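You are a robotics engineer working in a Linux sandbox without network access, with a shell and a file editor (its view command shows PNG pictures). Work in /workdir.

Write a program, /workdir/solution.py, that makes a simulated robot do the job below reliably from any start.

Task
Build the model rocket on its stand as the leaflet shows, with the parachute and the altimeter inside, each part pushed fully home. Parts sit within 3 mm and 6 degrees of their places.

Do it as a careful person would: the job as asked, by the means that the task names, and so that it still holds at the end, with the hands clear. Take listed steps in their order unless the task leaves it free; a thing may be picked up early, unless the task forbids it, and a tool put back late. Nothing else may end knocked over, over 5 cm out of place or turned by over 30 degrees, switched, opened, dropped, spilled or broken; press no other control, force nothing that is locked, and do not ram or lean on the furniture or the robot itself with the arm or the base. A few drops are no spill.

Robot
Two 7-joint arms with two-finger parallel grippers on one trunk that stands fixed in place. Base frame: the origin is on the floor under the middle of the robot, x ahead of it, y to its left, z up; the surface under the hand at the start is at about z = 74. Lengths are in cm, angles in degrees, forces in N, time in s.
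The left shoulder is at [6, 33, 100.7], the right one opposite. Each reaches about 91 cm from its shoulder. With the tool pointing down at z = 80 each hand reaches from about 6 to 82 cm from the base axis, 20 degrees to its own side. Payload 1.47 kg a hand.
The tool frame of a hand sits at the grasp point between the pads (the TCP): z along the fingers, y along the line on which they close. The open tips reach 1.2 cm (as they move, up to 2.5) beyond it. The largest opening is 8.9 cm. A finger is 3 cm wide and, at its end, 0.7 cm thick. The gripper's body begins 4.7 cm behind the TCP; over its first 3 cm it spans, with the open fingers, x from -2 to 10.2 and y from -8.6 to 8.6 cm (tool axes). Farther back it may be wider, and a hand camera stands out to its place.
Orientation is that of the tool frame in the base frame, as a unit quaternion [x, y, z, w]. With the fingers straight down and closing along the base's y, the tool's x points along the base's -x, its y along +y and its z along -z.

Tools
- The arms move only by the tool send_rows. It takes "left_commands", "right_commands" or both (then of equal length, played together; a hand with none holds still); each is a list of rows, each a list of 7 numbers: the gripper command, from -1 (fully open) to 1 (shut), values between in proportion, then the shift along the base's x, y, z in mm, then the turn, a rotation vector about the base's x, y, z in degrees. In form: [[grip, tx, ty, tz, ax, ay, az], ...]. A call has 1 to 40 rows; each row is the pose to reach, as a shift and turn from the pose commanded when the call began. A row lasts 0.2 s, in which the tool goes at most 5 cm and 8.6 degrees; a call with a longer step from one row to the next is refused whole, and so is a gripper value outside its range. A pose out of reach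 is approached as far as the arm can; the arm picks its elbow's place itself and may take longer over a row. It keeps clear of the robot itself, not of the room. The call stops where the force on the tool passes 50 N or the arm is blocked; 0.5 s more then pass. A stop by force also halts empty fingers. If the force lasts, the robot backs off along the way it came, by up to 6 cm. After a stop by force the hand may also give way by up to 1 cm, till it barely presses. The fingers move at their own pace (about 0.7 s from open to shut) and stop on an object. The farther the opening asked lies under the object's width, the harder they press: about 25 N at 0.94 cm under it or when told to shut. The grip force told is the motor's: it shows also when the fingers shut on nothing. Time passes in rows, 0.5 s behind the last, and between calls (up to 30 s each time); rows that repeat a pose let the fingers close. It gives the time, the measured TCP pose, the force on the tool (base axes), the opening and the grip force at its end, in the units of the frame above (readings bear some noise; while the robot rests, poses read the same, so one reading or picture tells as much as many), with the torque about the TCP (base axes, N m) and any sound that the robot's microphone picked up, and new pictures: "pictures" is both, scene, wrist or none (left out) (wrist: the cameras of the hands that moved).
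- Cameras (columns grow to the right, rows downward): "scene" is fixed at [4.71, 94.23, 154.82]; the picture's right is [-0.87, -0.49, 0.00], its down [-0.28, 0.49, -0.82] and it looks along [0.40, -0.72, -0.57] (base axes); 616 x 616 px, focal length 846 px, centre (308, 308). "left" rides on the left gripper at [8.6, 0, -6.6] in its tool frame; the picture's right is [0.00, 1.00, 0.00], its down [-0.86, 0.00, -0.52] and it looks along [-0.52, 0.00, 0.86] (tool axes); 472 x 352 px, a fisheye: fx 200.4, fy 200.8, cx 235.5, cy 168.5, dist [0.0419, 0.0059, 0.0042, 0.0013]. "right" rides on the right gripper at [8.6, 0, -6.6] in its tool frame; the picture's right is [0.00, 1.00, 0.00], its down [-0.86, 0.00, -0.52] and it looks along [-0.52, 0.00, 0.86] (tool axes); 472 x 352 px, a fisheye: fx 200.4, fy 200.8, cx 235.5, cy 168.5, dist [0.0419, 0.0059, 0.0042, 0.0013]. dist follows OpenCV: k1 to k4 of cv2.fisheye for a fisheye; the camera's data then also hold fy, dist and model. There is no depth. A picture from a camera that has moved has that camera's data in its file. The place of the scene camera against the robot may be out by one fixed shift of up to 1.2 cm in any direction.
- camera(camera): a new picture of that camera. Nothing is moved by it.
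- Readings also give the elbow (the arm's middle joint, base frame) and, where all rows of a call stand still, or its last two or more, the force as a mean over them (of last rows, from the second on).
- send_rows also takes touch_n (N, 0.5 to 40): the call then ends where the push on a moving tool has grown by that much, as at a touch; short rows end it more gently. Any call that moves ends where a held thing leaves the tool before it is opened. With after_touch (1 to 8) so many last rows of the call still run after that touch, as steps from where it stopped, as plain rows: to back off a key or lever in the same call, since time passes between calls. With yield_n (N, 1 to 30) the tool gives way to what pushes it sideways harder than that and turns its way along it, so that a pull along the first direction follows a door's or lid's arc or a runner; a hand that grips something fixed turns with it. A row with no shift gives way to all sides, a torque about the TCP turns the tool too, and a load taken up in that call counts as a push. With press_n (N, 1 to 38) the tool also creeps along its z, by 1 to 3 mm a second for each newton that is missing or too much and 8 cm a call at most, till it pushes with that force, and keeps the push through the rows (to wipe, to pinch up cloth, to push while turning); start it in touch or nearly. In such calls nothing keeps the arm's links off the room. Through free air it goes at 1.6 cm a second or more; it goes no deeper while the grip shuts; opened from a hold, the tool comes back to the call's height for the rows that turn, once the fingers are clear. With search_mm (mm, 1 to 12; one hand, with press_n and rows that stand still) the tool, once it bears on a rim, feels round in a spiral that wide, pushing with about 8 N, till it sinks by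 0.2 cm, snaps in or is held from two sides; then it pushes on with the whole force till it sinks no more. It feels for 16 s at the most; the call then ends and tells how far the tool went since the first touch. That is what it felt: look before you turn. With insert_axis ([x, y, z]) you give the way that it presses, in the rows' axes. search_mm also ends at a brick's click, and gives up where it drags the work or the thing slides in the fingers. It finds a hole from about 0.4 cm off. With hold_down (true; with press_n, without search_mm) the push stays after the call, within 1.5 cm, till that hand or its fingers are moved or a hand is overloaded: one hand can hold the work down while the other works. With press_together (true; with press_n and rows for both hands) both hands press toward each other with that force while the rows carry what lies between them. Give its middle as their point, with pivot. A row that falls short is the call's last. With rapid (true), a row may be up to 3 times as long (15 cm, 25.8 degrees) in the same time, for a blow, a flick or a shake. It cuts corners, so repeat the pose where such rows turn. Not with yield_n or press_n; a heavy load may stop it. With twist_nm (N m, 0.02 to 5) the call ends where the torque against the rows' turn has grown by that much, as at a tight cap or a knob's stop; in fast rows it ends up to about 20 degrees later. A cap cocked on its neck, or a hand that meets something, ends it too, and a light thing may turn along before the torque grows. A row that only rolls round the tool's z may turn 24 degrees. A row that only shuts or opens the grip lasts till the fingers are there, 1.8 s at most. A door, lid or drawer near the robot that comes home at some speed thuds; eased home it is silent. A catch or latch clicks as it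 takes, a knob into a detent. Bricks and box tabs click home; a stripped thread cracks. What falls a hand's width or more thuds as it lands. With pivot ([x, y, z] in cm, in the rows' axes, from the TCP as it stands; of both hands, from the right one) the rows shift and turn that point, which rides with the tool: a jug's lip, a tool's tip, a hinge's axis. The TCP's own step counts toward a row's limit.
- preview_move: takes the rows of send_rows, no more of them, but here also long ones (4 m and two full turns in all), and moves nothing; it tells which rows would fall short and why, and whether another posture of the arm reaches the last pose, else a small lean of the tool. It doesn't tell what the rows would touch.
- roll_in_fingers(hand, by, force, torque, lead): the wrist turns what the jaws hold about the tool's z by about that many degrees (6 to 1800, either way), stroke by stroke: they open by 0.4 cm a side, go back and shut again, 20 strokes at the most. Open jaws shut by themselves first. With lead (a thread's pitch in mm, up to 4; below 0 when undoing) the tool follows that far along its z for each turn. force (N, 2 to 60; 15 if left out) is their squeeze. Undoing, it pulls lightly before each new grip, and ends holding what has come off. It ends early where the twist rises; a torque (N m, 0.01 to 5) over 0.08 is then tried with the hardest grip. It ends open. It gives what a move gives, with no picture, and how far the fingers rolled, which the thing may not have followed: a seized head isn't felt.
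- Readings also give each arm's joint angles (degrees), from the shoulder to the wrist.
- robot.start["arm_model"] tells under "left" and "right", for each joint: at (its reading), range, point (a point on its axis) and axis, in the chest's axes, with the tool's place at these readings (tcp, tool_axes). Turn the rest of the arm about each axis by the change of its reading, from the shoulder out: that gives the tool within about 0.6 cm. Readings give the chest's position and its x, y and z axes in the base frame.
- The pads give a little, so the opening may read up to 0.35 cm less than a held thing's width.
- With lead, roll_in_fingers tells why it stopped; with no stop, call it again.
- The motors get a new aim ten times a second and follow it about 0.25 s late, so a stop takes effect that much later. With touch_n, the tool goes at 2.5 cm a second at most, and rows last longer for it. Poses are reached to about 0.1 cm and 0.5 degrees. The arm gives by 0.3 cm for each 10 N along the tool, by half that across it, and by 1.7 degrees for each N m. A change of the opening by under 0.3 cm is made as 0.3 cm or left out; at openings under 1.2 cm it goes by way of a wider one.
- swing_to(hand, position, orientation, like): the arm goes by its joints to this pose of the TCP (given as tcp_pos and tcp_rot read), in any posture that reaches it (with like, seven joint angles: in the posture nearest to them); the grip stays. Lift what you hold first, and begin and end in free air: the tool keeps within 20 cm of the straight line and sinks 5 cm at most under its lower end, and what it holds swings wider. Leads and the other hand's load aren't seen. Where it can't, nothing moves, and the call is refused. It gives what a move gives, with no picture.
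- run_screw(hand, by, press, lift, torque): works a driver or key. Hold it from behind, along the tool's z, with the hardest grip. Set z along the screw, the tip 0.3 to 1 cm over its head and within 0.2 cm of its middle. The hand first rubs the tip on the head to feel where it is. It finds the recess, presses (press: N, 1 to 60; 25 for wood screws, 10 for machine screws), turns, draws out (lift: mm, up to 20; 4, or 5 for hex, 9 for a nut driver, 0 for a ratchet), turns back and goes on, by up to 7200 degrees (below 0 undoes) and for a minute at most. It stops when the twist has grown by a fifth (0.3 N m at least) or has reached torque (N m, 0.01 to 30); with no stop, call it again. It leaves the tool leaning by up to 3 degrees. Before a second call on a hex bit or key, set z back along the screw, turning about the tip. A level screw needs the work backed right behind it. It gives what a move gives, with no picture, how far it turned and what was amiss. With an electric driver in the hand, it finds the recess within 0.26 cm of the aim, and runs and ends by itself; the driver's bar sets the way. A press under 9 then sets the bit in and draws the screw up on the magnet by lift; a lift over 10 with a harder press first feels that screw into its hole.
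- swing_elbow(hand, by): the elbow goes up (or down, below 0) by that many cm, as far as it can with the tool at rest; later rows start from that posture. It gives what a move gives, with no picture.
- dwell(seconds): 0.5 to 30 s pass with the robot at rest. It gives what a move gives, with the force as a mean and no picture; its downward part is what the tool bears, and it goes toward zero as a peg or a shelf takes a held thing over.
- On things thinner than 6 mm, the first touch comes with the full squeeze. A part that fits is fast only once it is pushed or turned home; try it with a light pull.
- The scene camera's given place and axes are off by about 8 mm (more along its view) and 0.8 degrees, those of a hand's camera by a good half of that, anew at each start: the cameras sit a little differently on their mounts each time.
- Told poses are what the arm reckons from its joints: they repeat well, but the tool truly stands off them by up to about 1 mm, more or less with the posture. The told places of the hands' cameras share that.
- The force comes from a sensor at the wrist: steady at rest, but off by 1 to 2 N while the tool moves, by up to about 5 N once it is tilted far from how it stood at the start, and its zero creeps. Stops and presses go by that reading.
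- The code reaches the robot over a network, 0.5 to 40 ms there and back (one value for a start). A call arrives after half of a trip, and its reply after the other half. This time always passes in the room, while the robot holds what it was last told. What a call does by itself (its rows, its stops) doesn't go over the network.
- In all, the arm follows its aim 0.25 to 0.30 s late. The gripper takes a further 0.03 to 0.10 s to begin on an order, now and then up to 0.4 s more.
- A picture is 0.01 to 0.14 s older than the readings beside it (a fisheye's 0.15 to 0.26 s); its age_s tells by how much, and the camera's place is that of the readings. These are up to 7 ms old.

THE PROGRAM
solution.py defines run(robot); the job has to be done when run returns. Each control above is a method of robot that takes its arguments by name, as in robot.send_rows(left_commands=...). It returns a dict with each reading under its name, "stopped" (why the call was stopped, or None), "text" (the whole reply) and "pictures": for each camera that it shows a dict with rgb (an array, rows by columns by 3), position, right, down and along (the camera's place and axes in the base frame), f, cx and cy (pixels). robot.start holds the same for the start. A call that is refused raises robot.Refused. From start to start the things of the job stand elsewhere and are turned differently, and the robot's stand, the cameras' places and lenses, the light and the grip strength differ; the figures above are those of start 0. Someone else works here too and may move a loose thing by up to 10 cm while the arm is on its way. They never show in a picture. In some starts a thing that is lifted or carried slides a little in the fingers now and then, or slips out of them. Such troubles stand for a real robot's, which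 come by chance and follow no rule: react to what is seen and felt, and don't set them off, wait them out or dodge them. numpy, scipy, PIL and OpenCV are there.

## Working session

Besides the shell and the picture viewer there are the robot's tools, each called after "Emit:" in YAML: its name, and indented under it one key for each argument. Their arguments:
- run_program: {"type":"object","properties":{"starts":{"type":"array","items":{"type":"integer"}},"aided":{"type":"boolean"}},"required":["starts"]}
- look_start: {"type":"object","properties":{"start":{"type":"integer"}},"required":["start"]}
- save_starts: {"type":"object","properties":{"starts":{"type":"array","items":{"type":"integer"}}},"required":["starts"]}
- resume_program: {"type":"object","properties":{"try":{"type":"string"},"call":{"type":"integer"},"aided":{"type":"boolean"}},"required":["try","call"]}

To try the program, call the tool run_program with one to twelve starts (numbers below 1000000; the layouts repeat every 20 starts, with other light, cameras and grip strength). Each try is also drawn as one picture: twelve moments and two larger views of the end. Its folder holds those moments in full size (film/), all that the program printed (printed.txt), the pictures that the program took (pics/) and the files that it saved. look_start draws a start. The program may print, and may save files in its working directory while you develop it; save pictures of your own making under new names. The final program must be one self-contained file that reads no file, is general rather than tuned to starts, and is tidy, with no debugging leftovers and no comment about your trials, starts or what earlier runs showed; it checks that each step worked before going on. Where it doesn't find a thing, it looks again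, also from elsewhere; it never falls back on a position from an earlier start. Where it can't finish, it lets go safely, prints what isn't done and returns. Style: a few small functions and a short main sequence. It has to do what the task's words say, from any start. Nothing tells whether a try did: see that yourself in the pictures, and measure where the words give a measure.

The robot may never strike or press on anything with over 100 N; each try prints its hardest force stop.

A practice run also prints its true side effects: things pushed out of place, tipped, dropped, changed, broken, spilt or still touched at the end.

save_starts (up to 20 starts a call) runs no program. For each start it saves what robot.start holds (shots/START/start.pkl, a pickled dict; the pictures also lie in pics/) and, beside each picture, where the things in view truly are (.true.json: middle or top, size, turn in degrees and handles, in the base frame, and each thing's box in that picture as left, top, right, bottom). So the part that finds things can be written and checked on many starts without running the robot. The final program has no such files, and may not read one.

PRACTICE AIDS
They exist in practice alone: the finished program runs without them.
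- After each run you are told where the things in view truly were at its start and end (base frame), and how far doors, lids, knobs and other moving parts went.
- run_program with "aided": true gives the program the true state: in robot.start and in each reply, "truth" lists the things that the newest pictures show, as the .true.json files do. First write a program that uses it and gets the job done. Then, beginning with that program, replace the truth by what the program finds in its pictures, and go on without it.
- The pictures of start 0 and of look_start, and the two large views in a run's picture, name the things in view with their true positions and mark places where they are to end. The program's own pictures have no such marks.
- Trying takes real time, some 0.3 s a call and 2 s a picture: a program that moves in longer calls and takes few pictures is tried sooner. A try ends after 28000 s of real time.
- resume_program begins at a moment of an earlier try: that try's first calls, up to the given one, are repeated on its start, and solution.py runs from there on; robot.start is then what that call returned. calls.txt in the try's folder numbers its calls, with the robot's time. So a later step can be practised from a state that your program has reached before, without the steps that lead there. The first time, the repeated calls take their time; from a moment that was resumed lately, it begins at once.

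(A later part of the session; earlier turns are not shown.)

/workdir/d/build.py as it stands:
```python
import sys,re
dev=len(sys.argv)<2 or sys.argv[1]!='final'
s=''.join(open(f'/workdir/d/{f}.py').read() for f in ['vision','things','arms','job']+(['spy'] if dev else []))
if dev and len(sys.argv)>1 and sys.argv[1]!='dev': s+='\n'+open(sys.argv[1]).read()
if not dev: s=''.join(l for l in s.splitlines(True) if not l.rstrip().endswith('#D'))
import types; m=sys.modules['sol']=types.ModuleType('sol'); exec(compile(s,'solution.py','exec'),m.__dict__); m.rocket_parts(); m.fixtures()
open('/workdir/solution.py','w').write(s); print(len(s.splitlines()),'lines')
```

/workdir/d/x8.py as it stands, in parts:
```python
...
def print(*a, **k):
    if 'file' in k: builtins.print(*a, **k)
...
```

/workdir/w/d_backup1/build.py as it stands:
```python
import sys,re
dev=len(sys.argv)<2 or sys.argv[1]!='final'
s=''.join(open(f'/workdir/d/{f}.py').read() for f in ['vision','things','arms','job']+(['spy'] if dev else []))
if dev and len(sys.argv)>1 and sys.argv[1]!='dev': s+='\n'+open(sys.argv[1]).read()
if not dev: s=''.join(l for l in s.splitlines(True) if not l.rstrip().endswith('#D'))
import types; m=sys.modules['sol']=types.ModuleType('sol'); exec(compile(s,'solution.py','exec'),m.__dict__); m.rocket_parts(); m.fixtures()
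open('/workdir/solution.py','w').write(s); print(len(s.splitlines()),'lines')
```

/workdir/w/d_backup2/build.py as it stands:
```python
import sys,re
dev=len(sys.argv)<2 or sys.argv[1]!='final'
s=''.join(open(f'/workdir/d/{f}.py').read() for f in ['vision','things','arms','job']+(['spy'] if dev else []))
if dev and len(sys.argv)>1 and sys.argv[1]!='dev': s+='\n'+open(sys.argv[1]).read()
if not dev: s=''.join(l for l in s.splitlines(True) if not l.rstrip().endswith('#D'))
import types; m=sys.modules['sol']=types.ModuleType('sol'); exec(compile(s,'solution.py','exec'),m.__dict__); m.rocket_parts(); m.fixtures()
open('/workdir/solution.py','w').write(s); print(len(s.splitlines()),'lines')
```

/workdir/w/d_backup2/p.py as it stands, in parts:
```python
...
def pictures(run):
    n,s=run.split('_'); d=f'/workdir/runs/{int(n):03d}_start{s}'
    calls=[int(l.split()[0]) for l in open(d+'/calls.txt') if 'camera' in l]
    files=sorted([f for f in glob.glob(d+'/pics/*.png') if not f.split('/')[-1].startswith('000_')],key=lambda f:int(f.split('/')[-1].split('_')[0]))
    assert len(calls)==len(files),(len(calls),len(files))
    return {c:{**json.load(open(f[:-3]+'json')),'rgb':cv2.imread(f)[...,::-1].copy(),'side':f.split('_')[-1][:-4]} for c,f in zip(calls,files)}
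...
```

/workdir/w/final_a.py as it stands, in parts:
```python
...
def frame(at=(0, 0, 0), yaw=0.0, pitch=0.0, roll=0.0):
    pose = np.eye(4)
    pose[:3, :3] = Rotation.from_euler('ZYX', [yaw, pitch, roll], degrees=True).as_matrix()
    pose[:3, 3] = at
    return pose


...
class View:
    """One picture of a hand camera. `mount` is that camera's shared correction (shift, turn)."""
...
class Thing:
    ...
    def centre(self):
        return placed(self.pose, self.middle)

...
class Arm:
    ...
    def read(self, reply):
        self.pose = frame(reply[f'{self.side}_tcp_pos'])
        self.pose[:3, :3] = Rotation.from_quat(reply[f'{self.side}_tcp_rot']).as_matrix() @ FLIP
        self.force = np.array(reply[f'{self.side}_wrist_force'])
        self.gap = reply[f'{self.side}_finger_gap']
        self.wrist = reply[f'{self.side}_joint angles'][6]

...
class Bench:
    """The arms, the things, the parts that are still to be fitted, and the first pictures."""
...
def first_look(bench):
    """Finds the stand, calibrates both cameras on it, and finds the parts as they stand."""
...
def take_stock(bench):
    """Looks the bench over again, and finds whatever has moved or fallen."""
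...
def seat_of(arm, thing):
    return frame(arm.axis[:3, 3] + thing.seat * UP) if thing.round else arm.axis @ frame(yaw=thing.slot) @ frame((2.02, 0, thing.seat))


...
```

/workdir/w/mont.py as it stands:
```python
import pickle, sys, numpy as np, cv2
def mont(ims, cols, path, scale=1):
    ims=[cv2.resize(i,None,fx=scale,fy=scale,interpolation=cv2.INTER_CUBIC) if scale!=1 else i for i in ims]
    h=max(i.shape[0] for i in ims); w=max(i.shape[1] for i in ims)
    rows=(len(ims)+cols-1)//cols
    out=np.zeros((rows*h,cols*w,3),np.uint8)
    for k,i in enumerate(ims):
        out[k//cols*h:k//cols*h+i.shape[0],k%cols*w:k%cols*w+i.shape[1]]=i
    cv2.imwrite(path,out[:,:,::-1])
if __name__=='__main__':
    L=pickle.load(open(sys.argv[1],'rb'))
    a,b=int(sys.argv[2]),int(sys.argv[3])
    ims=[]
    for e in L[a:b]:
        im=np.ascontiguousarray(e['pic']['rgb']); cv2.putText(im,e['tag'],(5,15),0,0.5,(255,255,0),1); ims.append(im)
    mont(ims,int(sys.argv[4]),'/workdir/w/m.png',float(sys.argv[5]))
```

Emit:
run_program:
  starts: [205,206,208,210,211,212,213,214,215,216,217,218]

```text
start 205: the program ran to its end; ended at 828 s after 530 calls; force stops 0; side effects: none; picture: runs/040_start205/film.png
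truly, at the start (base frame, cm): rocket fin middle [37.8, 19.9, 77.3], turned -24.0 degrees; rocket fin middle [36.0, 15.8, 77.3], turned -24.0 degrees; rocket fin middle [34.1, 11.7, 77.3], turned -24.0 degrees; white body tube middle [62.2, 2.9, 78.5], turned -92.0 degrees; packed parachute middle [46.0, -16.0, 76.4], turned 142.0 degrees; blue coupler middle [48.9, 11.0, 75.7], turned 131.0 degrees; rocket altimeter middle [42.7, -5.3, 75.7], turned -92.0 degrees; clear payload tube middle [35.4, -16.5, 76.8], turned -89.0 degrees; red nose cone middle [52.1, 18.4, 77.8], turned 26.0 degrees; rocket tail middle [48.1, -1.0, 79.0], turned -90.0 degrees; fin holder middle [35.9, 15.9, 74.9], turned -114.0 degrees; folded teal t-shirt middle [43.8, 49.8, 77.1], turned -89.0 degrees; folded teal t-shirt middle [44.1, 50.2, 75.0], turned -91.0 degrees; rocket leaflet middle [78.2, -3.3, 87.3], turned -91.0 degrees
truly, at the end (base frame, cm): rocket fin middle [45.3, -5.1, 78.2], turned -121.0 degrees; rocket fin middle [45.4, 3.3, 78.2], turned 119.0 degrees; rocket fin middle [52.6, -1.0, 78.2], turned -1.0 degrees; white body tube middle [47.8, -0.9, 85.3], turned -115.0 degrees; blue coupler middle [47.8, -1.0, 90.3], turned 142.0 degrees; rocket altimeter middle [47.8, -1.0, 92.7], turned -73.0 degrees; clear payload tube middle [47.7, -1.0, 93.8], turned -78.0 degrees; red nose cone middle [47.7, -0.9, 99.2], turned 6.0 degrees; folded teal t-shirt middle [43.8, 49.8, 77.1], turned -89.0 degrees; folded teal t-shirt middle [44.1, 50.2, 75.0], turned -91.0 degrees
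Trouble: the parachute is not where it was
The rocket is built.

start 206: the program ran to its end; ended at 1028 s after 637 calls; force stops 0; side effects: none; picture: runs/040_start206/film.png
truly, at the start (base frame, cm): rocket fin middle [37.7, 22.4, 77.3], turned 0.0 degrees; rocket fin middle [37.7, 17.9, 77.3], turned 0.0 degrees; rocket fin middle [37.7, 13.4, 77.3], turned 0.0 degrees; white body tube middle [45.9, -10.7, 78.5], turned -55.0 degrees; packed parachute middle [58.0, -2.4, 76.4], turned -27.0 degrees; blue coupler middle [61.5, -23.3, 75.7], turned 88.0 degrees; rocket altimeter middle [27.7, 20.4, 75.7], turned 138.0 degrees; clear payload tube middle [32.5, -13.3, 76.8], turned 37.0 degrees; red nose cone middle [39.3, 31.7, 77.8], turned 44.0 degrees; rocket tail middle [48.1, -1.0, 79.0], turned -90.0 degrees; folded teal t-shirt middle [43.8, 49.8, 77.1], turned -89.0 degrees; folded teal t-shirt middle [44.1, 50.2, 75.0], turned -91.0 degrees; rocket leaflet middle [74.1, 6.9, 87.3], turned -92.0 degrees; fin holder middle [37.6, 17.9, 74.9], turned -90.0 degrees
truly, at the end (base frame, cm): rocket fin middle [45.4, -5.3, 78.2], turned -119.0 degrees; rocket fin middle [45.3, 3.1, 78.2], turned 121.0 degrees; rocket fin middle [52.7, -1.0, 78.2], turned 1.0 degrees; white body tube middle [47.8, -1.1, 85.3], turned -45.0 degrees; blue coupler middle [47.8, -1.1, 90.3], turned 103.0 degrees; rocket altimeter middle [47.8, -1.1, 92.7], turned 114.0 degrees; clear payload tube middle [47.8, -1.1, 93.8], turned 52.0 degrees; red nose cone middle [47.8, -1.0, 99.2], turned 0.0 degrees; folded teal t-shirt middle [43.8, 49.8, 77.1], turned -89.0 degrees; folded teal t-shirt middle [44.1, 50.2, 75.0], turned -91.0 degrees
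Trouble: the parachute is not where it was
Trouble: the fin 2 slipped out of the fingers
The rocket is built.

start 208: the program ran to its end; ended at 972 s after 639 calls; force stops 0; side effects: none; picture: runs/040_start208/film.png
truly, at the start (base frame, cm): rocket fin middle [31.8, 21.7, 77.3], turned -9.0 degrees; rocket fin middle [31.0, 17.3, 77.3], turned -9.0 degrees; rocket fin middle [30.3, 12.8, 77.3], turned -9.0 degrees; white body tube middle [25.8, -8.5, 78.5], turned -178.0 degrees; packed parachute middle [36.1, -32.5, 76.4], turned -166.0 degrees; blue coupler middle [41.3, -21.8, 75.7], turned 154.0 degrees; rocket altimeter middle [47.7, 6.5, 75.7], turned -92.0 degrees; clear payload tube middle [59.4, -15.4, 76.8], turned 24.0 degrees; red nose cone middle [61.0, 18.4, 77.8], turned 44.0 degrees; rocket tail middle [43.1, -1.0, 79.0], turned -90.0 degrees; fin holder middle [30.9, 17.3, 74.9], turned -99.0 degrees; rocket leaflet middle [75.9, -8.1, 87.3], turned -84.0 degrees; folded teal t-shirt middle [38.8, 49.8, 77.1], turned -89.0 degrees
truly, at the end (base frame, cm): rocket fin middle [40.2, -5.0, 78.2], turned -122.0 degrees; rocket fin middle [40.5, 3.3, 78.2], turned 118.0 degrees; rocket fin middle [47.6, -1.1, 78.2], turned -2.0 degrees; white body tube middle [42.8, -1.0, 85.3], turned -155.0 degrees; blue coupler middle [42.8, -1.1, 90.3], turned 179.0 degrees; rocket altimeter middle [42.7, -1.0, 92.7], turned -170.0 degrees; clear payload tube middle [42.8, -1.1, 93.8], turned 42.0 degrees; red nose cone middle [42.8, -1.1, 99.2], turned 23.0 degrees; folded teal t-shirt middle [38.8, 49.8, 77.1], turned -89.0 degrees; folded teal t-shirt middle [39.1, 50.2, 75.0], turned -91.0 degrees
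Trouble: the fin 3 does not go in
The rocket is built.

start 210: the program ran to its end; ended at 776 s after 489 calls; force stops 0; side effects: none; picture: runs/040_start210/film.png
truly, at the start (base frame, cm): rocket fin middle [38.5, 0.6, 77.3], turned 2.0 degrees; rocket fin middle [38.6, -3.9, 77.3], turned 2.0 degrees; rocket fin middle [38.8, -8.4, 77.3], turned 2.0 degrees; white body tube middle [53.3, -1.0, 78.5], turned -84.0 degrees; packed parachute middle [53.1, -20.6, 76.4], turned 26.0 degrees; blue coupler middle [46.1, -26.4, 75.7], turned -115.0 degrees; rocket altimeter middle [55.2, -10.3, 75.7], turned 171.0 degrees; clear payload tube middle [39.9, -33.9, 76.8], turned -121.0 degrees; red nose cone middle [30.8, 19.6, 77.8], turned 46.0 degrees; rocket tail middle [48.1, -11.0, 79.0], turned -90.0 degrees; fin holder middle [38.5, -3.9, 74.9], turned -88.0 degrees; rocket leaflet middle [79.0, -19.8, 87.3], turned -78.0 degrees; folded teal t-shirt middle [43.8, 39.8, 77.1], turned -89.0 degrees
truly, at the end (base frame, cm): rocket fin middle [45.3, -15.2, 78.2], turned -121.0 degrees; rocket fin middle [45.4, -6.8, 78.2], turned 119.0 degrees; rocket fin middle [52.6, -11.1, 78.2], turned -1.0 degrees; white body tube middle [47.8, -11.1, 85.3], turned -93.0 degrees; blue coupler middle [47.8, -11.1, 90.3], turned -86.0 degrees; rocket altimeter middle [47.7, -11.1, 92.7], turned -161.0 degrees; clear payload tube middle [47.7, -11.1, 93.8], turned -94.0 degrees; red nose cone middle [47.7, -11.1, 99.2], turned -3.0 degrees; folded teal t-shirt middle [43.8, 39.8, 77.1], turned -89.0 degrees; folded teal t-shirt middle [44.1, 40.2, 75.0], turned -91.0 degrees
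The rocket is built.

start 211: the program did not end by itself; ended at 788 s after 493 calls; force stops 0; side effects: none; picture: runs/040_start211/film.png
truly, at the start (base frame, cm): rocket fin middle [36.5, 16.0, 77.3], turned 31.0 degrees; rocket fin middle [38.8, 12.1, 77.3], turned 31.0 degrees; rocket fin middle [41.1, 8.2, 77.3], turned 31.0 degrees; white body tube middle [67.0, 9.9, 78.5], turned 172.0 degrees; packed parachute middle [54.2, 8.7, 76.4], turned 103.0 degrees; blue coupler middle [57.3, -16.3, 75.7], turned -55.0 degrees; rocket altimeter middle [55.3, -4.9, 75.7], turned 132.0 degrees; clear payload tube middle [35.8, -28.5, 76.8], turned -108.0 degrees; red nose cone middle [50.9, 20.3, 77.8], turned 159.0 degrees; rocket tail middle [48.1, -6.0, 79.0], turned -90.0 degrees; folded teal t-shirt middle [43.8, 44.8, 77.1], turned -89.0 degrees; fin holder middle [38.7, 12.0, 74.9], turned -59.0 degrees; folded teal t-shirt middle [44.1, 45.2, 75.0], turned -91.0 degrees; rocket leaflet middle [82.0, -5.2, 87.3], turned -89.0 degrees
truly, at the end (base frame, cm): rocket fin middle [36.4, 16.0, 77.3], turned 31.0 degrees; rocket fin middle [34.9, -13.0, 76.5], turned 120.0 degrees; rocket fin middle [52.6, -5.9, 78.2], turned 2.0 degrees; white body tube middle [67.0, 9.9, 78.5], turned 172.0 degrees; packed parachute middle [54.2, 8.7, 76.4], turned 103.0 degrees; blue coupler middle [57.3, -16.3, 75.7], turned -55.0 degrees; rocket altimeter middle [47.9, -20.8, 75.7], turned 117.0 degrees; clear payload tube middle [35.8, -28.5, 76.8], turned -108.0 degrees; red nose cone middle [50.9, 20.3, 77.8], turned 159.0 degrees; fin holder middle [38.6, 12.1, 74.9], turned -59.0 degrees; rocket tail middle [48.1, -6.0, 79.0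], turned -88.0 degrees; folded teal t-shirt middle [43.8, 44.8, 77.1], turned -89.0 degrees; folded teal t-shirt middle [44.1, 45.2, 75.0], turned -91.0 degrees
Trouble: the fin 2 slipped out of the fingers
Trouble: the fin 2 is not where it was
Trouble: the fin 2 does not go in

start 212: the program ran to its end; ended at 744 s after 478 calls; force stops 0; side effects: none; picture: runs/040_start212/film.png
truly, at the start (base frame, cm): rocket fin middle [26.3, 24.2, 77.3], turned 35.0 degrees; rocket fin middle [28.9, 20.5, 77.3], turned 35.0 degrees; rocket fin middle [31.5, 16.9, 77.3], turned 35.0 degrees; white body tube middle [50.6, -11.4, 78.5], turned -65.0 degrees; packed parachute middle [31.5, -12.9, 76.4], turned 175.0 degrees; blue coupler middle [29.2, -34.4, 75.7], turned -173.0 degrees; rocket altimeter middle [51.6, 8.6, 75.7], turned 127.0 degrees; clear payload tube middle [33.7, 0.1, 76.8], turned -51.0 degrees; red nose cone middle [42.2, 13.6, 77.8], turned -2.0 degrees; rocket tail middle [43.1, -1.0, 79.0], turned -90.0 degrees; fin holder middle [28.8, 20.5, 74.9], turned -55.0 degrees; rocket leaflet middle [71.7, 5.6, 87.3], turned -87.0 degrees; folded teal t-shirt middle [38.8, 49.8, 77.1], turned -89.0 degrees; folded teal t-shirt middle [39.1, 50.2, 75.0], turned -91.0 degrees
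truly, at the end (base frame, cm): rocket fin middle [40.2, -5.1, 78.2], turned -121.0 degrees; rocket fin middle [40.6, 3.3, 78.2], turned 117.0 degrees; rocket fin middle [47.6, -1.3, 78.2], turned -3.0 degrees; white body tube middle [42.8, -1.0, 85.3], turned -48.0 degrees; blue coupler middle [42.8, -1.1, 90.3], turned -122.0 degrees; rocket altimeter middle [42.8, -1.1, 92.7], turned 113.0 degrees; clear payload tube middle [42.8, -1.1, 93.8], turned -41.0 degrees; red nose cone middle [42.8, -1.1, 99.2], turned -21.0 degrees; folded teal t-shirt middle [38.8, 49.8, 77.1], turned -89.0 degrees; folded teal t-shirt middle [39.1, 50.2, 75.0], turned -91.0 degrees
The rocket is built.

start 213: the program ran to its end; ended at 798 s after 513 calls; force stops 0; side effects: none; picture: runs/040_start213/film.png
truly, at the start (base frame, cm): rocket fin middle [39.0, 13.2, 77.3], turned 11.0 degrees; rocket fin middle [39.9, 8.8, 77.3], turned 11.0 degrees; rocket fin middle [40.8, 4.4, 77.3], turned 11.0 degrees; white body tube middle [64.1, 4.5, 78.5], turned 19.0 degrees; packed parachute middle [41.2, -12.0, 76.4], turned 4.0 degrees; blue coupler middle [47.0, -29.6, 75.7], turned -48.0 degrees; rocket altimeter middle [46.0, -2.2, 75.7], turned 84.0 degrees; clear payload tube middle [53.5, -19.0, 76.8], turned 65.0 degrees; red nose cone middle [61.9, -7.5, 77.8], turned 91.0 degrees; rocket tail middle [48.1, -11.0, 79.0], turned -90.0 degrees; fin holder middle [39.8, 8.8, 74.9], turned -79.0 degrees; folded teal t-shirt middle [43.8, 39.8, 77.1], turned -89.0 degrees; folded teal t-shirt middle [44.1, 40.2, 75.0], turned -91.0 degrees
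truly, at the end (base frame, cm): rocket fin middle [45.3, -15.1, 78.2], turned -120.0 degrees; rocket fin middle [45.3, -6.8, 78.2], turned 120.0 degrees; rocket fin middle [52.6, -10.9, 78.2], turned 0.0 degrees; white body tube middle [47.8, -10.9, 85.3], turned -6.0 degrees; packed parachute middle [47.7, -11.1, 85.2], turned 53.0 degrees; blue coupler middle [47.7, -10.9, 90.3], turned -19.0 degrees; rocket altimeter middle [47.7, -10.9, 92.7], turned 150.0 degrees; clear payload tube middle [47.7, -10.9, 93.8], turned 72.0 degrees; red nose cone middle [47.7, -10.9, 99.2], turned 92.0 degrees; folded teal t-shirt middle [43.8, 39.8, 77.1], turned -89.0 degrees; folded teal t-shirt middle [44.1, 40.2, 75.0], turned -91.0 degrees
The rocket is built.

start 214: the program ran to its end; ended at 833 s after 527 calls; force stops 0; side effects: none; picture: runs/040_start214/film.png
truly, at the start (base frame, cm): rocket fin middle [45.3, 26.9, 77.3], turned -2.0 degrees; rocket fin middle [45.2, 22.4, 77.3], turned -2.0 degrees; rocket fin middle [45.1, 17.9, 77.3], turned -2.0 degrees; white body tube middle [41.5, -0.8, 78.5], turned -45.0 degrees; packed parachute middle [56.0, 10.6, 76.4], turned 149.0 degrees; blue coupler middle [47.9, -15.8, 75.7], turned 133.0 degrees; rocket altimeter middle [68.6, -13.1, 75.7], turned 27.0 degrees; clear payload tube middle [61.9, -4.8, 76.8], turned -19.0 degrees; red nose cone middle [55.7, -15.3, 77.8], turned 56.0 degrees; fin holder middle [45.1, 22.4, 74.9], turned -92.0 degrees; rocket tail middle [53.1, -1.0, 79.0], turned -90.0 degrees; folded teal t-shirt middle [48.8, 49.8, 77.1], turned -89.0 degrees; folded teal t-shirt middle [49.1, 50.2, 75.0], turned -91.0 degrees
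truly, at the end (base frame, cm): rocket fin middle [50.3, -5.2, 78.2], turned -121.0 degrees; rocket fin middle [50.4, 3.2, 78.2], turned 119.0 degrees; rocket fin middle [57.6, -1.1, 78.2], turned -1.0 degrees; white body tube middle [52.8, -1.1, 85.3], turned -53.0 degrees; blue coupler middle [52.7, -1.1, 90.3], turned 125.0 degrees; rocket altimeter middle [52.7, -1.1, 92.7], turned 48.0 degrees; clear payload tube middle [52.7, -1.1, 93.8], turned -11.0 degrees; red nose cone middle [52.6, -1.2, 99.2], turned 72.0 degrees; folded teal t-shirt middle [48.8, 49.8, 77.1], turned -89.0 degrees; folded teal t-shirt middle [49.1, 50.2, 75.0], turned -91.0 degrees; fin holder middle [45.1, 22.6, 74.9], turned -92.0 degrees
Trouble: the altimeter is not where it was
The rocket is built.

start 215: the program ran to its end; ended at 831 s after 527 calls; force stops 0; side effects: none; picture: runs/040_start215/film.png
truly, at the start (base frame, cm): rocket fin middle [42.5, 18.8, 77.3], turned 28.0 degrees; rocket fin middle [44.6, 14.9, 77.3], turned 28.0 degrees; rocket fin middle [46.7, 10.9, 77.3], turned 28.0 degrees; white body tube middle [58.0, 4.0, 78.5], turned -40.0 degrees; packed parachute middle [46.8, -29.9, 76.4], turned -77.0 degrees; blue coupler middle [49.9, -9.3, 75.7], turned 53.0 degrees; rocket altimeter middle [45.8, -17.7, 75.7], turned -128.0 degrees; clear payload tube middle [33.3, -6.0, 76.8], turned 114.0 degrees; red nose cone middle [42.0, 32.1, 77.8], turned -146.0 degrees; rocket tail middle [48.1, -1.0, 79.0], turned -90.0 degrees; fin holder middle [44.5, 14.8, 74.9], turned -62.0 degrees
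truly, at the end (base frame, cm): rocket fin middle [45.5, -5.2, 78.2], turned -118.0 degrees; rocket fin middle [45.2, 3.2, 78.2], turned 122.0 degrees; rocket fin middle [52.6, -0.8, 78.2], turned 2.0 degrees; white body tube middle [47.8, -0.9, 85.3], turned -27.0 degrees; blue coupler middle [47.7, -0.9, 90.3], turned -5.0 degrees; rocket altimeter middle [47.7, -0.8, 92.7], turned -118.0 degrees; clear payload tube middle [47.7, -0.9, 93.8], turned 110.0 degrees; red nose cone middle [47.7, -0.8, 99.2], turned 177.0 degrees; folded teal t-shirt middle [43.8, 49.8, 77.1], turned -89.0 degrees; folded teal t-shirt middle [44.1, 50.2, 75.0], turned -91.0 degrees
Trouble: the clear tube is not where it was
The rocket is built.

start 216: the program ran to its end; ended at 1046 s after 687 calls; force stops 0; side effects: none; picture: runs/040_start216/film.png
truly, at the start (base frame, cm): rocket fin middle [34.3, 16.8, 77.3], turned 29.0 degrees; rocket fin middle [36.5, 12.8, 77.3], turned 29.0 degrees; rocket fin middle [38.6, 8.9, 77.3], turned 29.0 degrees; white body tube middle [34.4, -3.1, 78.5], turned 17.0 degrees; packed parachute middle [42.6, -22.7, 76.4], turned 116.0 degrees; blue coupler middle [36.6, -31.9, 75.7], turned 92.0 degrees; rocket altimeter middle [53.9, -3.0, 75.7], turned 22.0 degrees; clear payload tube middle [55.7, -12.4, 76.8], turned 66.0 degrees; red nose cone middle [64.9, 11.7, 77.8], turned -87.0 degrees; rocket tail middle [48.1, -11.0, 79.0], turned -90.0 degrees; fin holder middle [36.4, 12.8, 74.9], turned -61.0 degrees; folded teal t-shirt middle [43.8, 39.8, 77.1], turned -89.0 degrees; rocket leaflet middle [72.8, -19.4, 87.3], turned -91.0 degrees; folded teal t-shirt middle [44.1, 40.2, 75.0], turned -91.0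 degrees
truly, at the end (base frame, cm): rocket fin middle [45.3, -15.1, 78.2], turned -121.0 degrees; rocket fin middle [45.4, -6.7, 78.2], turned 119.0 degrees; rocket fin middle [52.6, -11.0, 78.2], turned -1.0 degrees; white body tube middle [47.8, -10.9, 85.3], turned -4.0 degrees; blue coupler middle [47.7, -10.9, 90.3], turned 117.0 degrees; rocket altimeter middle [47.7, -10.9, 92.7], turned 13.0 degrees; clear payload tube middle [47.7, -10.9, 93.8], turned 83.0 degrees; red nose cone middle [47.7, -10.8, 99.2], turned -113.0 degrees; folded teal t-shirt middle [43.8, 39.8, 77.1], turned -89.0 degrees; folded teal t-shirt middle [44.1, 40.2, 75.0], turned -91.0 degrees
Trouble: the fin 2 does not go in
The rocket is built.

start 217: the program ran to its end; ended at 885 s after 554 calls; force stops 0; side effects: none; picture: runs/040_start217/film.png
truly, at the start (base frame, cm): rocket fin middle [34.7, 5.4, 77.3], turned -10.0 degrees; rocket fin middle [33.9, 1.0, 77.3], turned -10.0 degrees; rocket fin middle [33.1, -3.4, 77.3], turned -10.0 degrees; white body tube middle [39.7, -28.0, 78.5], turned -123.0 degrees; packed parachute middle [50.4, -12.1, 76.4], turned 15.0 degrees; blue coupler middle [24.0, -34.2, 75.7], turned -44.0 degrees; rocket altimeter middle [46.6, -37.2, 75.7], turned -115.0 degrees; clear payload tube middle [51.0, -25.6, 76.8], turned -146.0 degrees; red nose cone middle [56.4, -4.0, 77.8], turned -165.0 degrees; fin holder middle [33.8, 1.0, 74.9], turned -100.0 degrees; rocket tail middle [43.1, -16.0, 79.0], turned -90.0 degrees; rocket leaflet middle [74.7, -22.4, 87.3], turned -89.0 degrees; folded teal t-shirt middle [38.8, 34.8, 77.1], turned -89.0 degrees
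truly, at the end (base frame, cm): rocket fin middle [40.5, -20.3, 78.2], turned -118.0 degrees; rocket fin middle [40.2, -11.9, 78.2], turned 122.0 degrees; rocket fin middle [47.6, -15.9, 78.2], turned 2.0 degrees; white body tube middle [42.8, -16.1, 85.3], turned -104.0 degrees; blue coupler middle [42.7, -16.1, 90.3], turned -11.0 degrees; rocket altimeter middle [42.8, -16.0, 92.7], turned 71.0 degrees; clear payload tube middle [42.7, -16.1, 93.8], turned -130.0 degrees; red nose cone middle [42.8, -16.2, 99.2], turned -177.0 degrees; folded teal t-shirt middle [38.8, 34.8, 77.1], turned -89.0 degrees; folded teal t-shirt middle [39.1, 35.2, 75.0], turned -91.0 degrees; rocket tail middle [43.1, -16.0, 79.0], turned -88.0 degrees
Trouble: the altimeter slipped out of the fingers
The rocket is built.

start 218: the program ran to its end; ended at 1230 s after 812 calls; force stops 0; side effects: none; picture: runs/040_start218/film.png
truly, at the start (base frame, cm): rocket fin middle [32.8, 20.5, 77.3], turned 13.0 degrees; rocket fin middle [33.9, 16.1, 77.3], turned 13.0 degrees; rocket fin middle [34.9, 11.7, 77.3], turned 13.0 degrees; white body tube middle [47.5, -11.2, 78.5], turned -38.0 degrees; packed parachute middle [46.8, -20.8, 76.4], turned -13.0 degrees; blue coupler middle [60.6, -4.6, 75.7], turned -53.0 degrees; rocket altimeter middle [60.3, -15.2, 75.7], turned -103.0 degrees; clear payload tube middle [29.7, -11.5, 76.8], turned 103.0 degrees; red nose cone middle [57.1, 25.7, 77.8], turned 165.0 degrees; rocket tail middle [48.1, -1.0, 79.0], turned -90.0 degrees; fin holder middle [33.8, 16.1, 74.9], turned -77.0 degrees; folded teal t-shirt middle [43.8, 49.8, 77.1], turned -89.0 degrees
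truly, at the end (base frame, cm): rocket fin middle [45.4, -5.3, 78.2], turned -119.0 degrees; rocket fin middle [45.3, 3.1, 78.2], turned 121.0 degrees; rocket fin middle [52.6, -1.0, 78.2], turned 1.0 degrees; white body tube middle [47.8, -1.1, 85.3], turned -32.0 degrees; blue coupler middle [47.8, -1.1, 90.3], turned -48.0 degrees; rocket altimeter middle [47.8, -1.1, 92.7], turned -89.0 degrees; clear payload tube middle [47.7, -1.1, 93.8], turned 126.0 degrees; red nose cone middle [47.7, -1.1, 99.2], turned 123.0 degrees; folded teal t-shirt middle [43.8, 49.8, 77.1], turned -89.0 degrees; folded teal t-shirt middle [44.1, 50.2, 75.0], turned -91.0 degrees
Trouble: the fin 1 does not go in
Trouble: the fin 1 does not go in
The rocket is built.
```

```bash
cd /workdir; ls runs/040_start211; cat runs/040_start211/printed.txt | tail -30; tail -12 runs/040_start211/calls.txt | cut -c1-200
```

```text
calls.txt
film
film.png
pics
printed.txt
solution.py
Trouble: the fin 2 slipped out of the fingers
Trouble: the fin 2 is not where it was
Trouble: the fin 2 does not go in
482 774.4 s send_rows
483 775.8 s send_rows
484 775.8 s camera
485 778.6 s send_rows
486 780.0 s send_rows
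487 780.0 s camera
488 782.8 s send_rows
489 784.2 s send_rows
490 784.2 s camera
491 787.0 s send_rows
492 788.4 s send_rows
493 788.4 s camera
```

View /workdir/runs/040_start211/film.png

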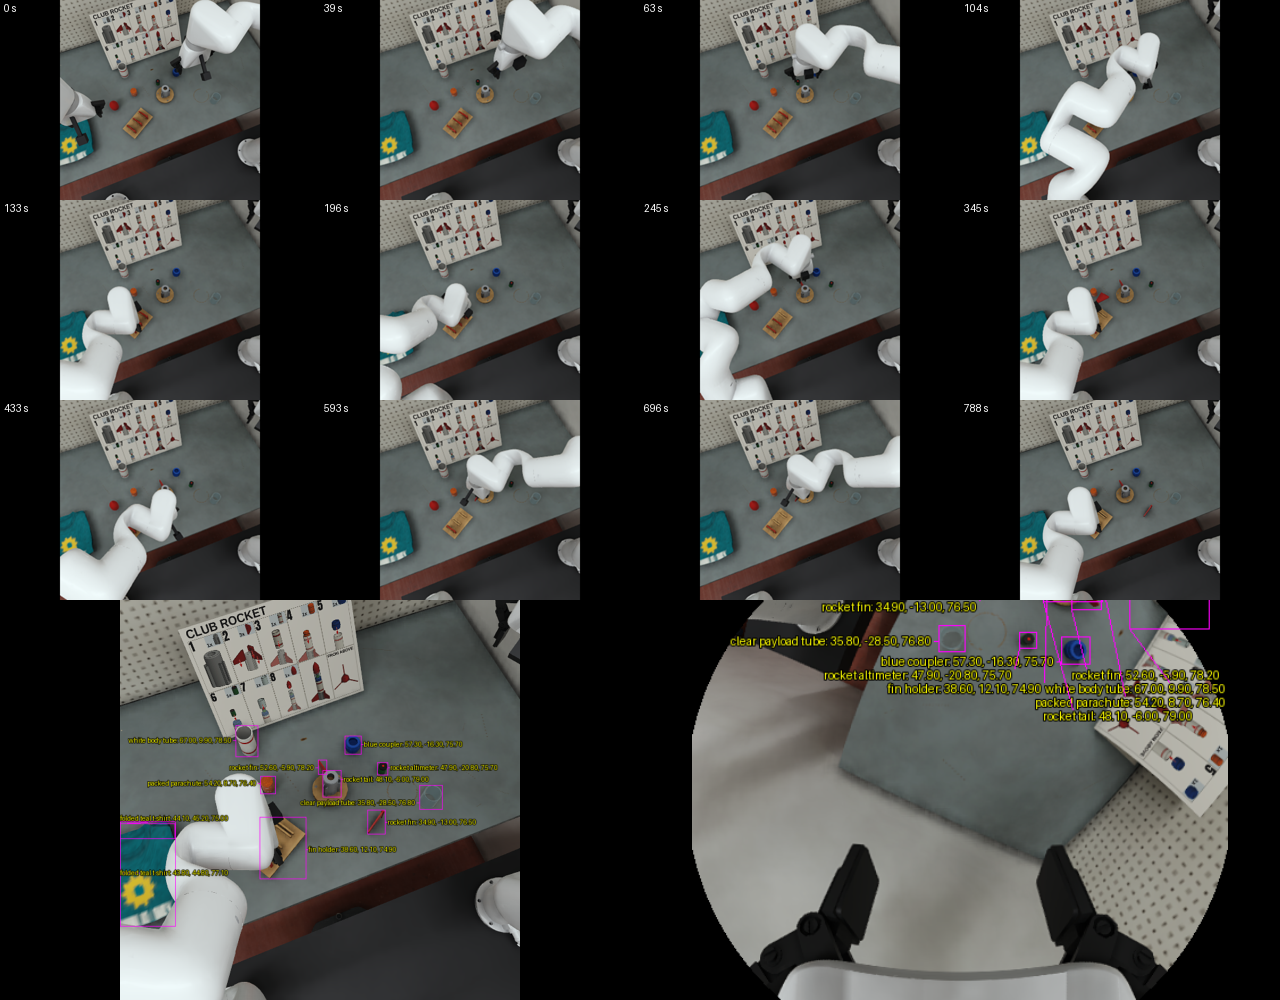

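```bash
cd /workdir && grep -l -i 'Traceback\|Error' runs/*/printed.txt | head; cat d/t27.py; ls runs/040_start211/pics | tail -24 | tr '\n' ' '; free -m; cat /sys/fs/cgroup/memory.max /sys/fs/cgroup/memory.events 2>/dev/null; dmesg 2>/dev/null | tail -5; python3 -c "import scipy,cv2,numpy;print(scipy.__version__,cv2.__version__,numpy.__version__)"
```

```text
runs/019_start1/printed.txt
runs/032_start45/printed.txt
runs/032_start51/printed.txt
runs/032_start55/printed.txt
runs/032_start58/printed.txt
exec(open('/workdir/d/t.py').read())
sys.path.insert(0,'/workdir/d'); from p import pictures
P=pictures('31_108'); M={'left':np.zeros(6),'right':np.zeros(6)}
V={c:View(p,M[p['side']]) for c,p in P.items() if c<460}
for cs in ([31,34,37,40,43,46,49],[54,57,60,63,66,69,72]):
    views=[V[c] for c in cs]; pose,_=fit(views,[DISC],frame((42.8,-1,74)),[X,Y],(16,8),calibrate=True); pose,sh=fit(views,[DISC,BORE],pose,[X,Y],calibrate=True); print(sh,pose[:3,3])
t=rocket_parts()[5]
if __name__=='__main__':
    rough=locate([V[c] for c in (352,355,359,364,367,371)],t,grid((50,-22),12,(0,2)),[],True); m=placed(rough,t.middle); print('rough',m,rough[:3,2])
    views=[V[c] for c in (376,379,382,385)]
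    p=locate(views,t,grid(m,4,(0,2)),[],True,rough); print(placed(p,t.middle),p[:3,2])
    q=p@frame(t.middle)@frame(roll=180)@frame(-t.middle); ims=[]
    for a in (p,q):
        a,sh=fit(views,t.pieces,a,level(a),(7,3,2)); print(a[:3,2],sh,[fit(views,[pc],a,[YAW],(2,))[1] for pc in t.pieces])
        ims+=[draw(v,t.pieces,a,25,7) for v in views]
    mont(ims,4,'/workdir/w/m.png')
355_right.json 355_right.png 425_right.json 425_right.png 510_left.json 510_left.png 513_left.json 513_left.png 517_left.json 517_left.png 522_right.json 522_right.png 525_right.json 525_right.png 529_right.json 529_right.png 535_left.json 535_left.png 538_left.json 538_left.png 541_left.json 541_left.png 544_left.json 544_left.png                total        used        free      shared  buff/cache   available
Mem:            3984         333        3642          13         233        3651
Swap:              0           0           0
1.16.1 4.12.0 2.3.5
```

```bash
cd /workdir && cat d/p.py; ls runs/040_start211/pics/*.png | xargs -n1 basename | sed 's/.png//; s/_left/L/; s/_right/R/' | tr '\n' ' '; awk '{print $4}' runs/040_start211/calls.txt | sort | uniq -c; cat runs/019_start1/printed.txt | tail -5
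```

```text
# usage: p.py run_start scale cols crop|full call,call,...
import sys,glob,cv2,json,numpy as np
def pictures(run):
    n,s=run.split('_'); d=f'/workdir/runs/{int(n):03d}_start{s}'
    calls=[int(l.split()[0]) for l in open(d+'/calls.txt') if 'camera' in l]
    files=sorted([f for f in glob.glob(d+'/pics/*.png') if not f.split('/')[-1].startswith('000_')],key=lambda f:int(f.split('/')[-1].split('_')[0]))
    assert len(calls)==len(files),(len(calls),len(files))
    return {c:{**json.load(open(f[:-3]+'json')),'rgb':cv2.imread(f)[...,::-1].copy(),'side':f.split('_')[-1][:-4]} for c,f in zip(calls,files)}
if __name__=='__main__':
    sys.path.insert(0,'/workdir/w')
    from mont import mont
    P=pictures(sys.argv[1]); ims=[]
    for c in sys.argv[5].split(','):
        im=P[int(c)]['rgb']
        if sys.argv[4]=='crop': im=im[60:290,126:346]
        im=cv2.resize(np.ascontiguousarray(im),None,fx=float(sys.argv[2]),fy=float(sys.argv[2]),interpolation=cv2.INTER_CUBIC); cv2.putText(im,c,(5,15),0,0.5,(255,255,0),1); ims.append(im)
    mont(ims,int(sys.argv[3]),'/workdir/w/m.png')
000L 000R 000_scene 008L 012L 017L 023R 027R 032R 039R 042R 046R 049R 053R 056R 060R 067L 070L 074L 077L 081L 084L 088L 095L 099L 102L 106L 114R 117R 135L 138L 145L 179L 182L 189R 192R 202R 205R 211L 214L 218L 224R 227R 231R 237L 240L 243L 247L 253L 256L 259L 262L 269L 272L 283R 286R 302L 305L 310L 315R 318R 322R 329L 332L 343R 346R 355R 425R 510L 513L 517L 522R 525R 529R 535L 538L 541L 544L      75 camera
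      5 preview_move
    390 send_rows
     23 swing_to
    if norm(self.row(p)) > 5 and not self.move(p, rest=0) and norm((self.pose - p)[:3, 3]) + norm(turn_between(self.pose, p)) / 3 > 5:
                                     ~~~~~~~~~^^^^^^^^^^^
  File "solution.py", line 483, in move
    raise Trouble(reply['stopped'])
<run_path>.Trouble: stopped in row 3 (right hand): the arm was blocked (forearm on something outside); the commanded pose is now the measured one
```

```bash
cd /workdir && cat > d/t31.py <<'E'
import faulthandler,resource; faulthandler.enable()
exec(open('/workdir/d/t.py').read())
sys.path.insert(0,'/workdir/d'); from p import pictures
err=lambda t:t.pose is not None and t.centre()
P=pictures('40_211'); C=sorted(P); print(C)
class R:
    start={f'{s}_{k}':v for s in('left','right') for k,v in(('tcp_pos',[40,0,110]),('tcp_rot',[0,1,0,0]),('wrist_force',[0,0,0]),('finger_gap',8.88),('joint angles',[0]*7))}
b=Bench(R()); Q=[]
def look(arm,pose):
    p=P[Q.pop(0)]; v=View(p,b.arms[p['side']=='right'].mount); b.views=(b.views+[v])[:20]; return v
b.look=look; b.park=lambda *a:0
Q[:]=C[:24]; t0=time.time(); first_look(b); print(time.time()-t0,resource.getrusage(0).ru_maxrss/1e3,'MB')
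b.parts[0].pose=seat_of(b.arms[0],b.parts[0]); b.todo.pop(0)
b.parts[1].pose=frame((36.3,-15.4,74),120); b.parts[6].pose=frame((47.9,-20.8,74))
Q[:]=C[-10:]
try: take_stock(b)
except IndexError: print('wants more pictures')
print(time.time()-t0,resource.getrusage(0).ru_maxrss/1e3,'MB')
E
python3 -W ignore d/t31.py 2>&1 | cut -c1-400
```

```text
[7, 10, 14, 19, 22, 26, 31, 34, 37, 40, 43, 46, 49, 54, 57, 60, 63, 66, 69, 72, 77, 80, 83, 86, 92, 95, 110, 113, 119, 149, 152, 158, 161, 170, 173, 178, 181, 185, 190, 193, 197, 202, 205, 208, 211, 216, 219, 222, 225, 231, 234, 244, 247, 262, 265, 269, 274, 277, 281, 287, 290, 300, 303, 312, 379, 460, 463, 467, 472, 475, 479, 484, 487, 490, 493]
calibrated right 0.87 [ 0.08 -0.5  -0.05 -0.16  0.18 -0.06] [47.68 -6.17 74.  ] -0.32 0.26
calibrated left 0.91 [ 0.16 -0.13 -0.62 -0.57 -0.13  0.12] [47.67 -5.94 74.  ] 0.09 0.26
seek fin holder [38.52 12.06 74.8 ] [38.58 12.12 74.8 ]
fins [0.43 0.6  0.54 0.12 0.14 0.12]
found body tube [66.8   9.93 78.5 ]
found parachute [54.11  8.72 76.4 ]
found coupler [ 57.11 -16.38  75.73]
found altimeter [55.15 -4.93 75.65]
found clear tube [ 35.72 -28.61  76.8 ]
found nose cone [50.72 20.3  77.88]
21.445225954055786 458.96 MB
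   stock fin 2 0.51 [ 34.85 -12.89  76.5 ]
   stock fin 3 0.25 [36.44 15.99 77.3 ]
   stock body tube 0.41 [66.8   9.93 78.5 ]
   stock parachute 0.78 [54.11  8.72 76.4 ]
   stock coupler 0.76 [ 57.11 -16.38  75.73]
   stock altimeter 0.73 [ 47.9  -20.8   75.65]
   stock clear tube 0.70 [ 35.72 -28.61  76.8 ]
   stock nose cone 0.75 [50.72 20.3  77.88]
seek fin holder [38.45 12.16 74.8 ] [38.51 12.23 74.8 ]
fins [0.4  0.   0.   0.   0.   0.16]
      guess fin 2 [ 34.74 -13.01  75.95] [0.06 0.09 0.99] vote 0.73 share 0.58 0.68 False
      guess fin 2 [ 34.81 -13.22  76.5 ] [0. 0. 1.] vote 0.57 share 0.47 0.50 False
      guess fin 2 [ 32.69 -14.14  75.41] [ 0.59 -0.79  0.14] vote 0.54 share 0.24 0.28 False
      guess fin 2 [ 35.1  -14.78  73.73] [-0.42  0.73 -0.54] vote 0.52 share 0.30 0.36 True
      guess fin 2 [ 35.3  -15.13  74.05] [ 0.43 -0.72  0.54] vote 0.51 share 0.39 0.46 True
      guess fin 2 [ 35.09 -13.98  74.28] [-0.43  0.63 -0.64] vote 0.49 share 0.39 0.45 True
      guess fin 2 [ 34.53 -13.12  75.08] [0.61 0.17 0.77] vote 0.47 share 0.31 0.37 True
      guess fin 2 [ 35.04 -12.9   76.6 ] [0.11 0.11 0.99] vote 0.47 share 0.42 0.49 False
      guess fin 2 [ 34.74 -13.02  75.95] [0.06 0.09 0.99] vote 0.47 share 0.57 0.67 False
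      guess fin 2 [ 35.07 -14.77  73.74] [-0.42  0.73 -0.53] vote 0.46 share 0.31 0.37 True
wants more pictures
34.198671102523804 634.44 MB
```

```bash
cd /workdir && python3 d/build.py && (setsid nohup sh -c 'for i in $(seq 1 200); do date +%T; free -m | sed -n 2p; ps -eo pid,rss,pcpu,args --sort=-rss | sed -n 2,7p | cut -c1-150; sleep 10; done' > w/mon.txt 2>&1 &) ; echo started
```

```text
1200 lines
started
```

Emit:
run_program:
  starts: [208,211,216,218]
  aided: true

```text
start 208: the program ran to its end; ended at 1231 s after 738 calls; force stops 0; side effects: none; picture: runs/041_start208/film.png
truly, at the start (base frame, cm): rocket fin middle [31.8, 21.7, 77.3], turned -9.0 degrees; rocket fin middle [31.0, 17.3, 77.3], turned -9.0 degrees; rocket fin middle [30.3, 12.8, 77.3], turned -9.0 degrees; white body tube middle [25.8, -8.5, 78.5], turned -178.0 degrees; packed parachute middle [36.1, -32.5, 76.4], turned -166.0 degrees; blue coupler middle [41.3, -21.8, 75.7], turned 154.0 degrees; rocket altimeter middle [47.7, 6.5, 75.7], turned -92.0 degrees; clear payload tube middle [59.4, -15.4, 76.8], turned 24.0 degrees; red nose cone middle [61.0, 18.4, 77.8], turned 44.0 degrees; rocket tail middle [43.1, -1.0, 79.0], turned -90.0 degrees; fin holder middle [30.9, 17.3, 74.9], turned -99.0 degrees; rocket leaflet middle [75.9, -8.1, 87.3], turned -84.0 degrees; folded teal t-shirt middle [38.8, 49.8, 77.1], turned -89.0 degrees
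truly, at the end (base frame, cm): rocket fin middle [40.4, -5.2, 78.2], turned -120.0 degrees; rocket fin middle [40.4, 3.2, 78.2], turned 120.0 degrees; rocket fin middle [47.6, -1.0, 78.2], turned 0.0 degrees; white body tube middle [42.8, -1.1, 85.3], turned -151.0 degrees; blue coupler middle [42.7, -1.1, 90.3], turned -171.0 degrees; rocket altimeter middle [42.7, -1.0, 92.7], turned -153.0 degrees; clear payload tube middle [42.7, -1.1, 93.8], turned 53.0 degrees; red nose cone middle [42.7, -1.1, 99.2], turned 111.0 degrees; folded teal t-shirt middle [38.8, 49.8, 77.1], turned -89.0 degrees; folded teal t-shirt middle [39.1, 50.2, 75.0], turned -91.0 degrees
Trouble: the nose cone slipped out of the fingers
Trouble: the nose cone slipped out of the fingers
Trouble: the fingers met something at the nose cone
Trouble: the fingers met something at the nose cone
The rocket is built.

start 211: the program ran to its end; ended at 836 s after 530 calls; force stops 0; side effects: none; picture: runs/041_start211/film.png
truly, at the start (base frame, cm): rocket fin middle [36.5, 16.0, 77.3], turned 31.0 degrees; rocket fin middle [38.8, 12.1, 77.3], turned 31.0 degrees; rocket fin middle [41.1, 8.2, 77.3], turned 31.0 degrees; white body tube middle [67.0, 9.9, 78.5], turned 172.0 degrees; packed parachute middle [54.2, 8.7, 76.4], turned 103.0 degrees; blue coupler middle [57.3, -16.3, 75.7], turned -55.0 degrees; rocket altimeter middle [55.3, -4.9, 75.7], turned 132.0 degrees; clear payload tube middle [35.8, -28.5, 76.8], turned -108.0 degrees; red nose cone middle [50.9, 20.3, 77.8], turned 159.0 degrees; rocket tail middle [48.1, -6.0, 79.0], turned -90.0 degrees; folded teal t-shirt middle [43.8, 44.8, 77.1], turned -89.0 degrees; fin holder middle [38.7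, 12.0, 74.9], turned -59.0 degrees; folded teal t-shirt middle [44.1, 45.2, 75.0], turned -91.0 degrees; rocket leaflet middle [82.0, -5.2, 87.3], turned -89.0 degrees
truly, at the end (base frame, cm): rocket fin middle [45.4, -10.2, 78.2], turned -120.0 degrees; rocket fin middle [45.3, -1.8, 78.2], turned 120.0 degrees; rocket fin middle [52.6, -6.0, 78.2], turned 0.0 degrees; white body tube middle [47.7, -6.1, 85.3], turned 145.0 degrees; blue coupler middle [47.7, -6.1, 90.3], turned -44.0 degrees; rocket altimeter middle [47.7, -6.0, 92.7], turned 129.0 degrees; clear payload tube middle [47.7, -6.1, 93.8], turned -84.0 degrees; red nose cone middle [47.7, -6.0, 99.2], turned 133.0 degrees; folded teal t-shirt middle [43.8, 44.8, 77.1], turned -89.0 degrees; folded teal t-shirt middle [44.1, 45.2, 75.0], turned -91.0 degrees
Trouble: the parachute does not sit in its place
The rocket is built.

start 216: the program ran to its end; ended at 1148 s after 738 calls; force stops 0; side effects: none; picture: runs/041_start216/film.png
truly, at the start (base frame, cm): rocket fin middle [34.3, 16.8, 77.3], turned 29.0 degrees; rocket fin middle [36.5, 12.8, 77.3], turned 29.0 degrees; rocket fin middle [38.6, 8.9, 77.3], turned 29.0 degrees; white body tube middle [34.4, -3.1, 78.5], turned 17.0 degrees; packed parachute middle [42.6, -22.7, 76.4], turned 116.0 degrees; blue coupler middle [36.6, -31.9, 75.7], turned 92.0 degrees; rocket altimeter middle [53.9, -3.0, 75.7], turned 22.0 degrees; clear payload tube middle [55.7, -12.4, 76.8], turned 66.0 degrees; red nose cone middle [64.9, 11.7, 77.8], turned -87.0 degrees; rocket tail middle [48.1, -11.0, 79.0], turned -90.0 degrees; fin holder middle [36.4, 12.8, 74.9], turned -61.0 degrees; folded teal t-shirt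 middle [43.8, 39.8, 77.1], turned -89.0 degrees; rocket leaflet middle [72.8, -19.4, 87.3], turned -91.0 degrees; folded teal t-shirt middle [44.1, 40.2, 75.0], turned -91.0 degrees
truly, at the end (base frame, cm): rocket fin middle [45.1, -15.0, 78.2], turned -123.0 degrees; rocket fin middle [45.5, -6.7, 78.2], turned 117.0 degrees; rocket fin middle [52.6, -11.2, 78.2], turned -3.0 degrees; white body tube middle [47.8, -11.0, 85.3], turned -5.0 degrees; blue coupler middle [47.8, -11.1, 90.3], turned 130.0 degrees; rocket altimeter middle [47.9, -11.1, 92.7], turned 21.0 degrees; clear payload tube middle [47.8, -11.1, 93.8], turned 48.0 degrees; red nose cone middle [47.7, -11.0, 99.2], turned -115.0 degrees; folded teal t-shirt middle [43.8, 39.8, 77.1], turned -89.0 degrees; folded teal t-shirt middle [44.1, 40.2, 75.0], turned -91.0 degrees
Trouble: the clear tube is not where it was
Trouble: the fin 3 does not go in
Trouble: the parachute does not sit in its place
The rocket is built.

start 218: the program ran to its end; ended at 1395 s after 821 calls; force stops 0; side effects: none; picture: runs/041_start218/film.png
truly, at the start (base frame, cm): rocket fin middle [32.8, 20.5, 77.3], turned 13.0 degrees; rocket fin middle [33.9, 16.1, 77.3], turned 13.0 degrees; rocket fin middle [34.9, 11.7, 77.3], turned 13.0 degrees; white body tube middle [47.5, -11.2, 78.5], turned -38.0 degrees; packed parachute middle [46.8, -20.8, 76.4], turned -13.0 degrees; blue coupler middle [60.6, -4.6, 75.7], turned -53.0 degrees; rocket altimeter middle [60.3, -15.2, 75.7], turned -103.0 degrees; clear payload tube middle [29.7, -11.5, 76.8], turned 103.0 degrees; red nose cone middle [57.1, 25.7, 77.8], turned 165.0 degrees; rocket tail middle [48.1, -1.0, 79.0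], turned -90.0 degrees; fin holder middle [33.8, 16.1, 74.9], turned -77.0 degrees; folded teal t-shirt middle [43.8, 49.8, 77.1], turned -89.0 degrees
truly, at the end (base frame, cm): rocket fin middle [45.4, -5.1, 78.2], turned -119.0 degrees; rocket fin middle [45.4, 3.2, 78.2], turned 121.0 degrees; rocket fin middle [52.7, -0.9, 78.2], turned 1.0 degrees; white body tube middle [47.8, -0.9, 85.3], turned -23.0 degrees; blue coupler middle [47.7, -0.9, 90.3], turned -41.0 degrees; clear payload tube middle [47.7, -0.9, 93.8], turned 125.0 degrees; red nose cone middle [47.6, -0.9, 99.2], turned 159.0 degrees; folded teal t-shirt middle [43.8, 49.8, 77.1], turned -89.0 degrees; folded teal t-shirt middle [44.1, 50.2, 75.0], turned -91.0 degrees
Trouble: the fin 2 slipped out of the fingers
Trouble: the fin 2 slipped out of the fingers
Trouble: the fin 2 has to be taken anew
Trouble: the fin 2 slipped out of the fingers
Trouble: the nose cone slipped out of the fingers
The rocket is built.
```

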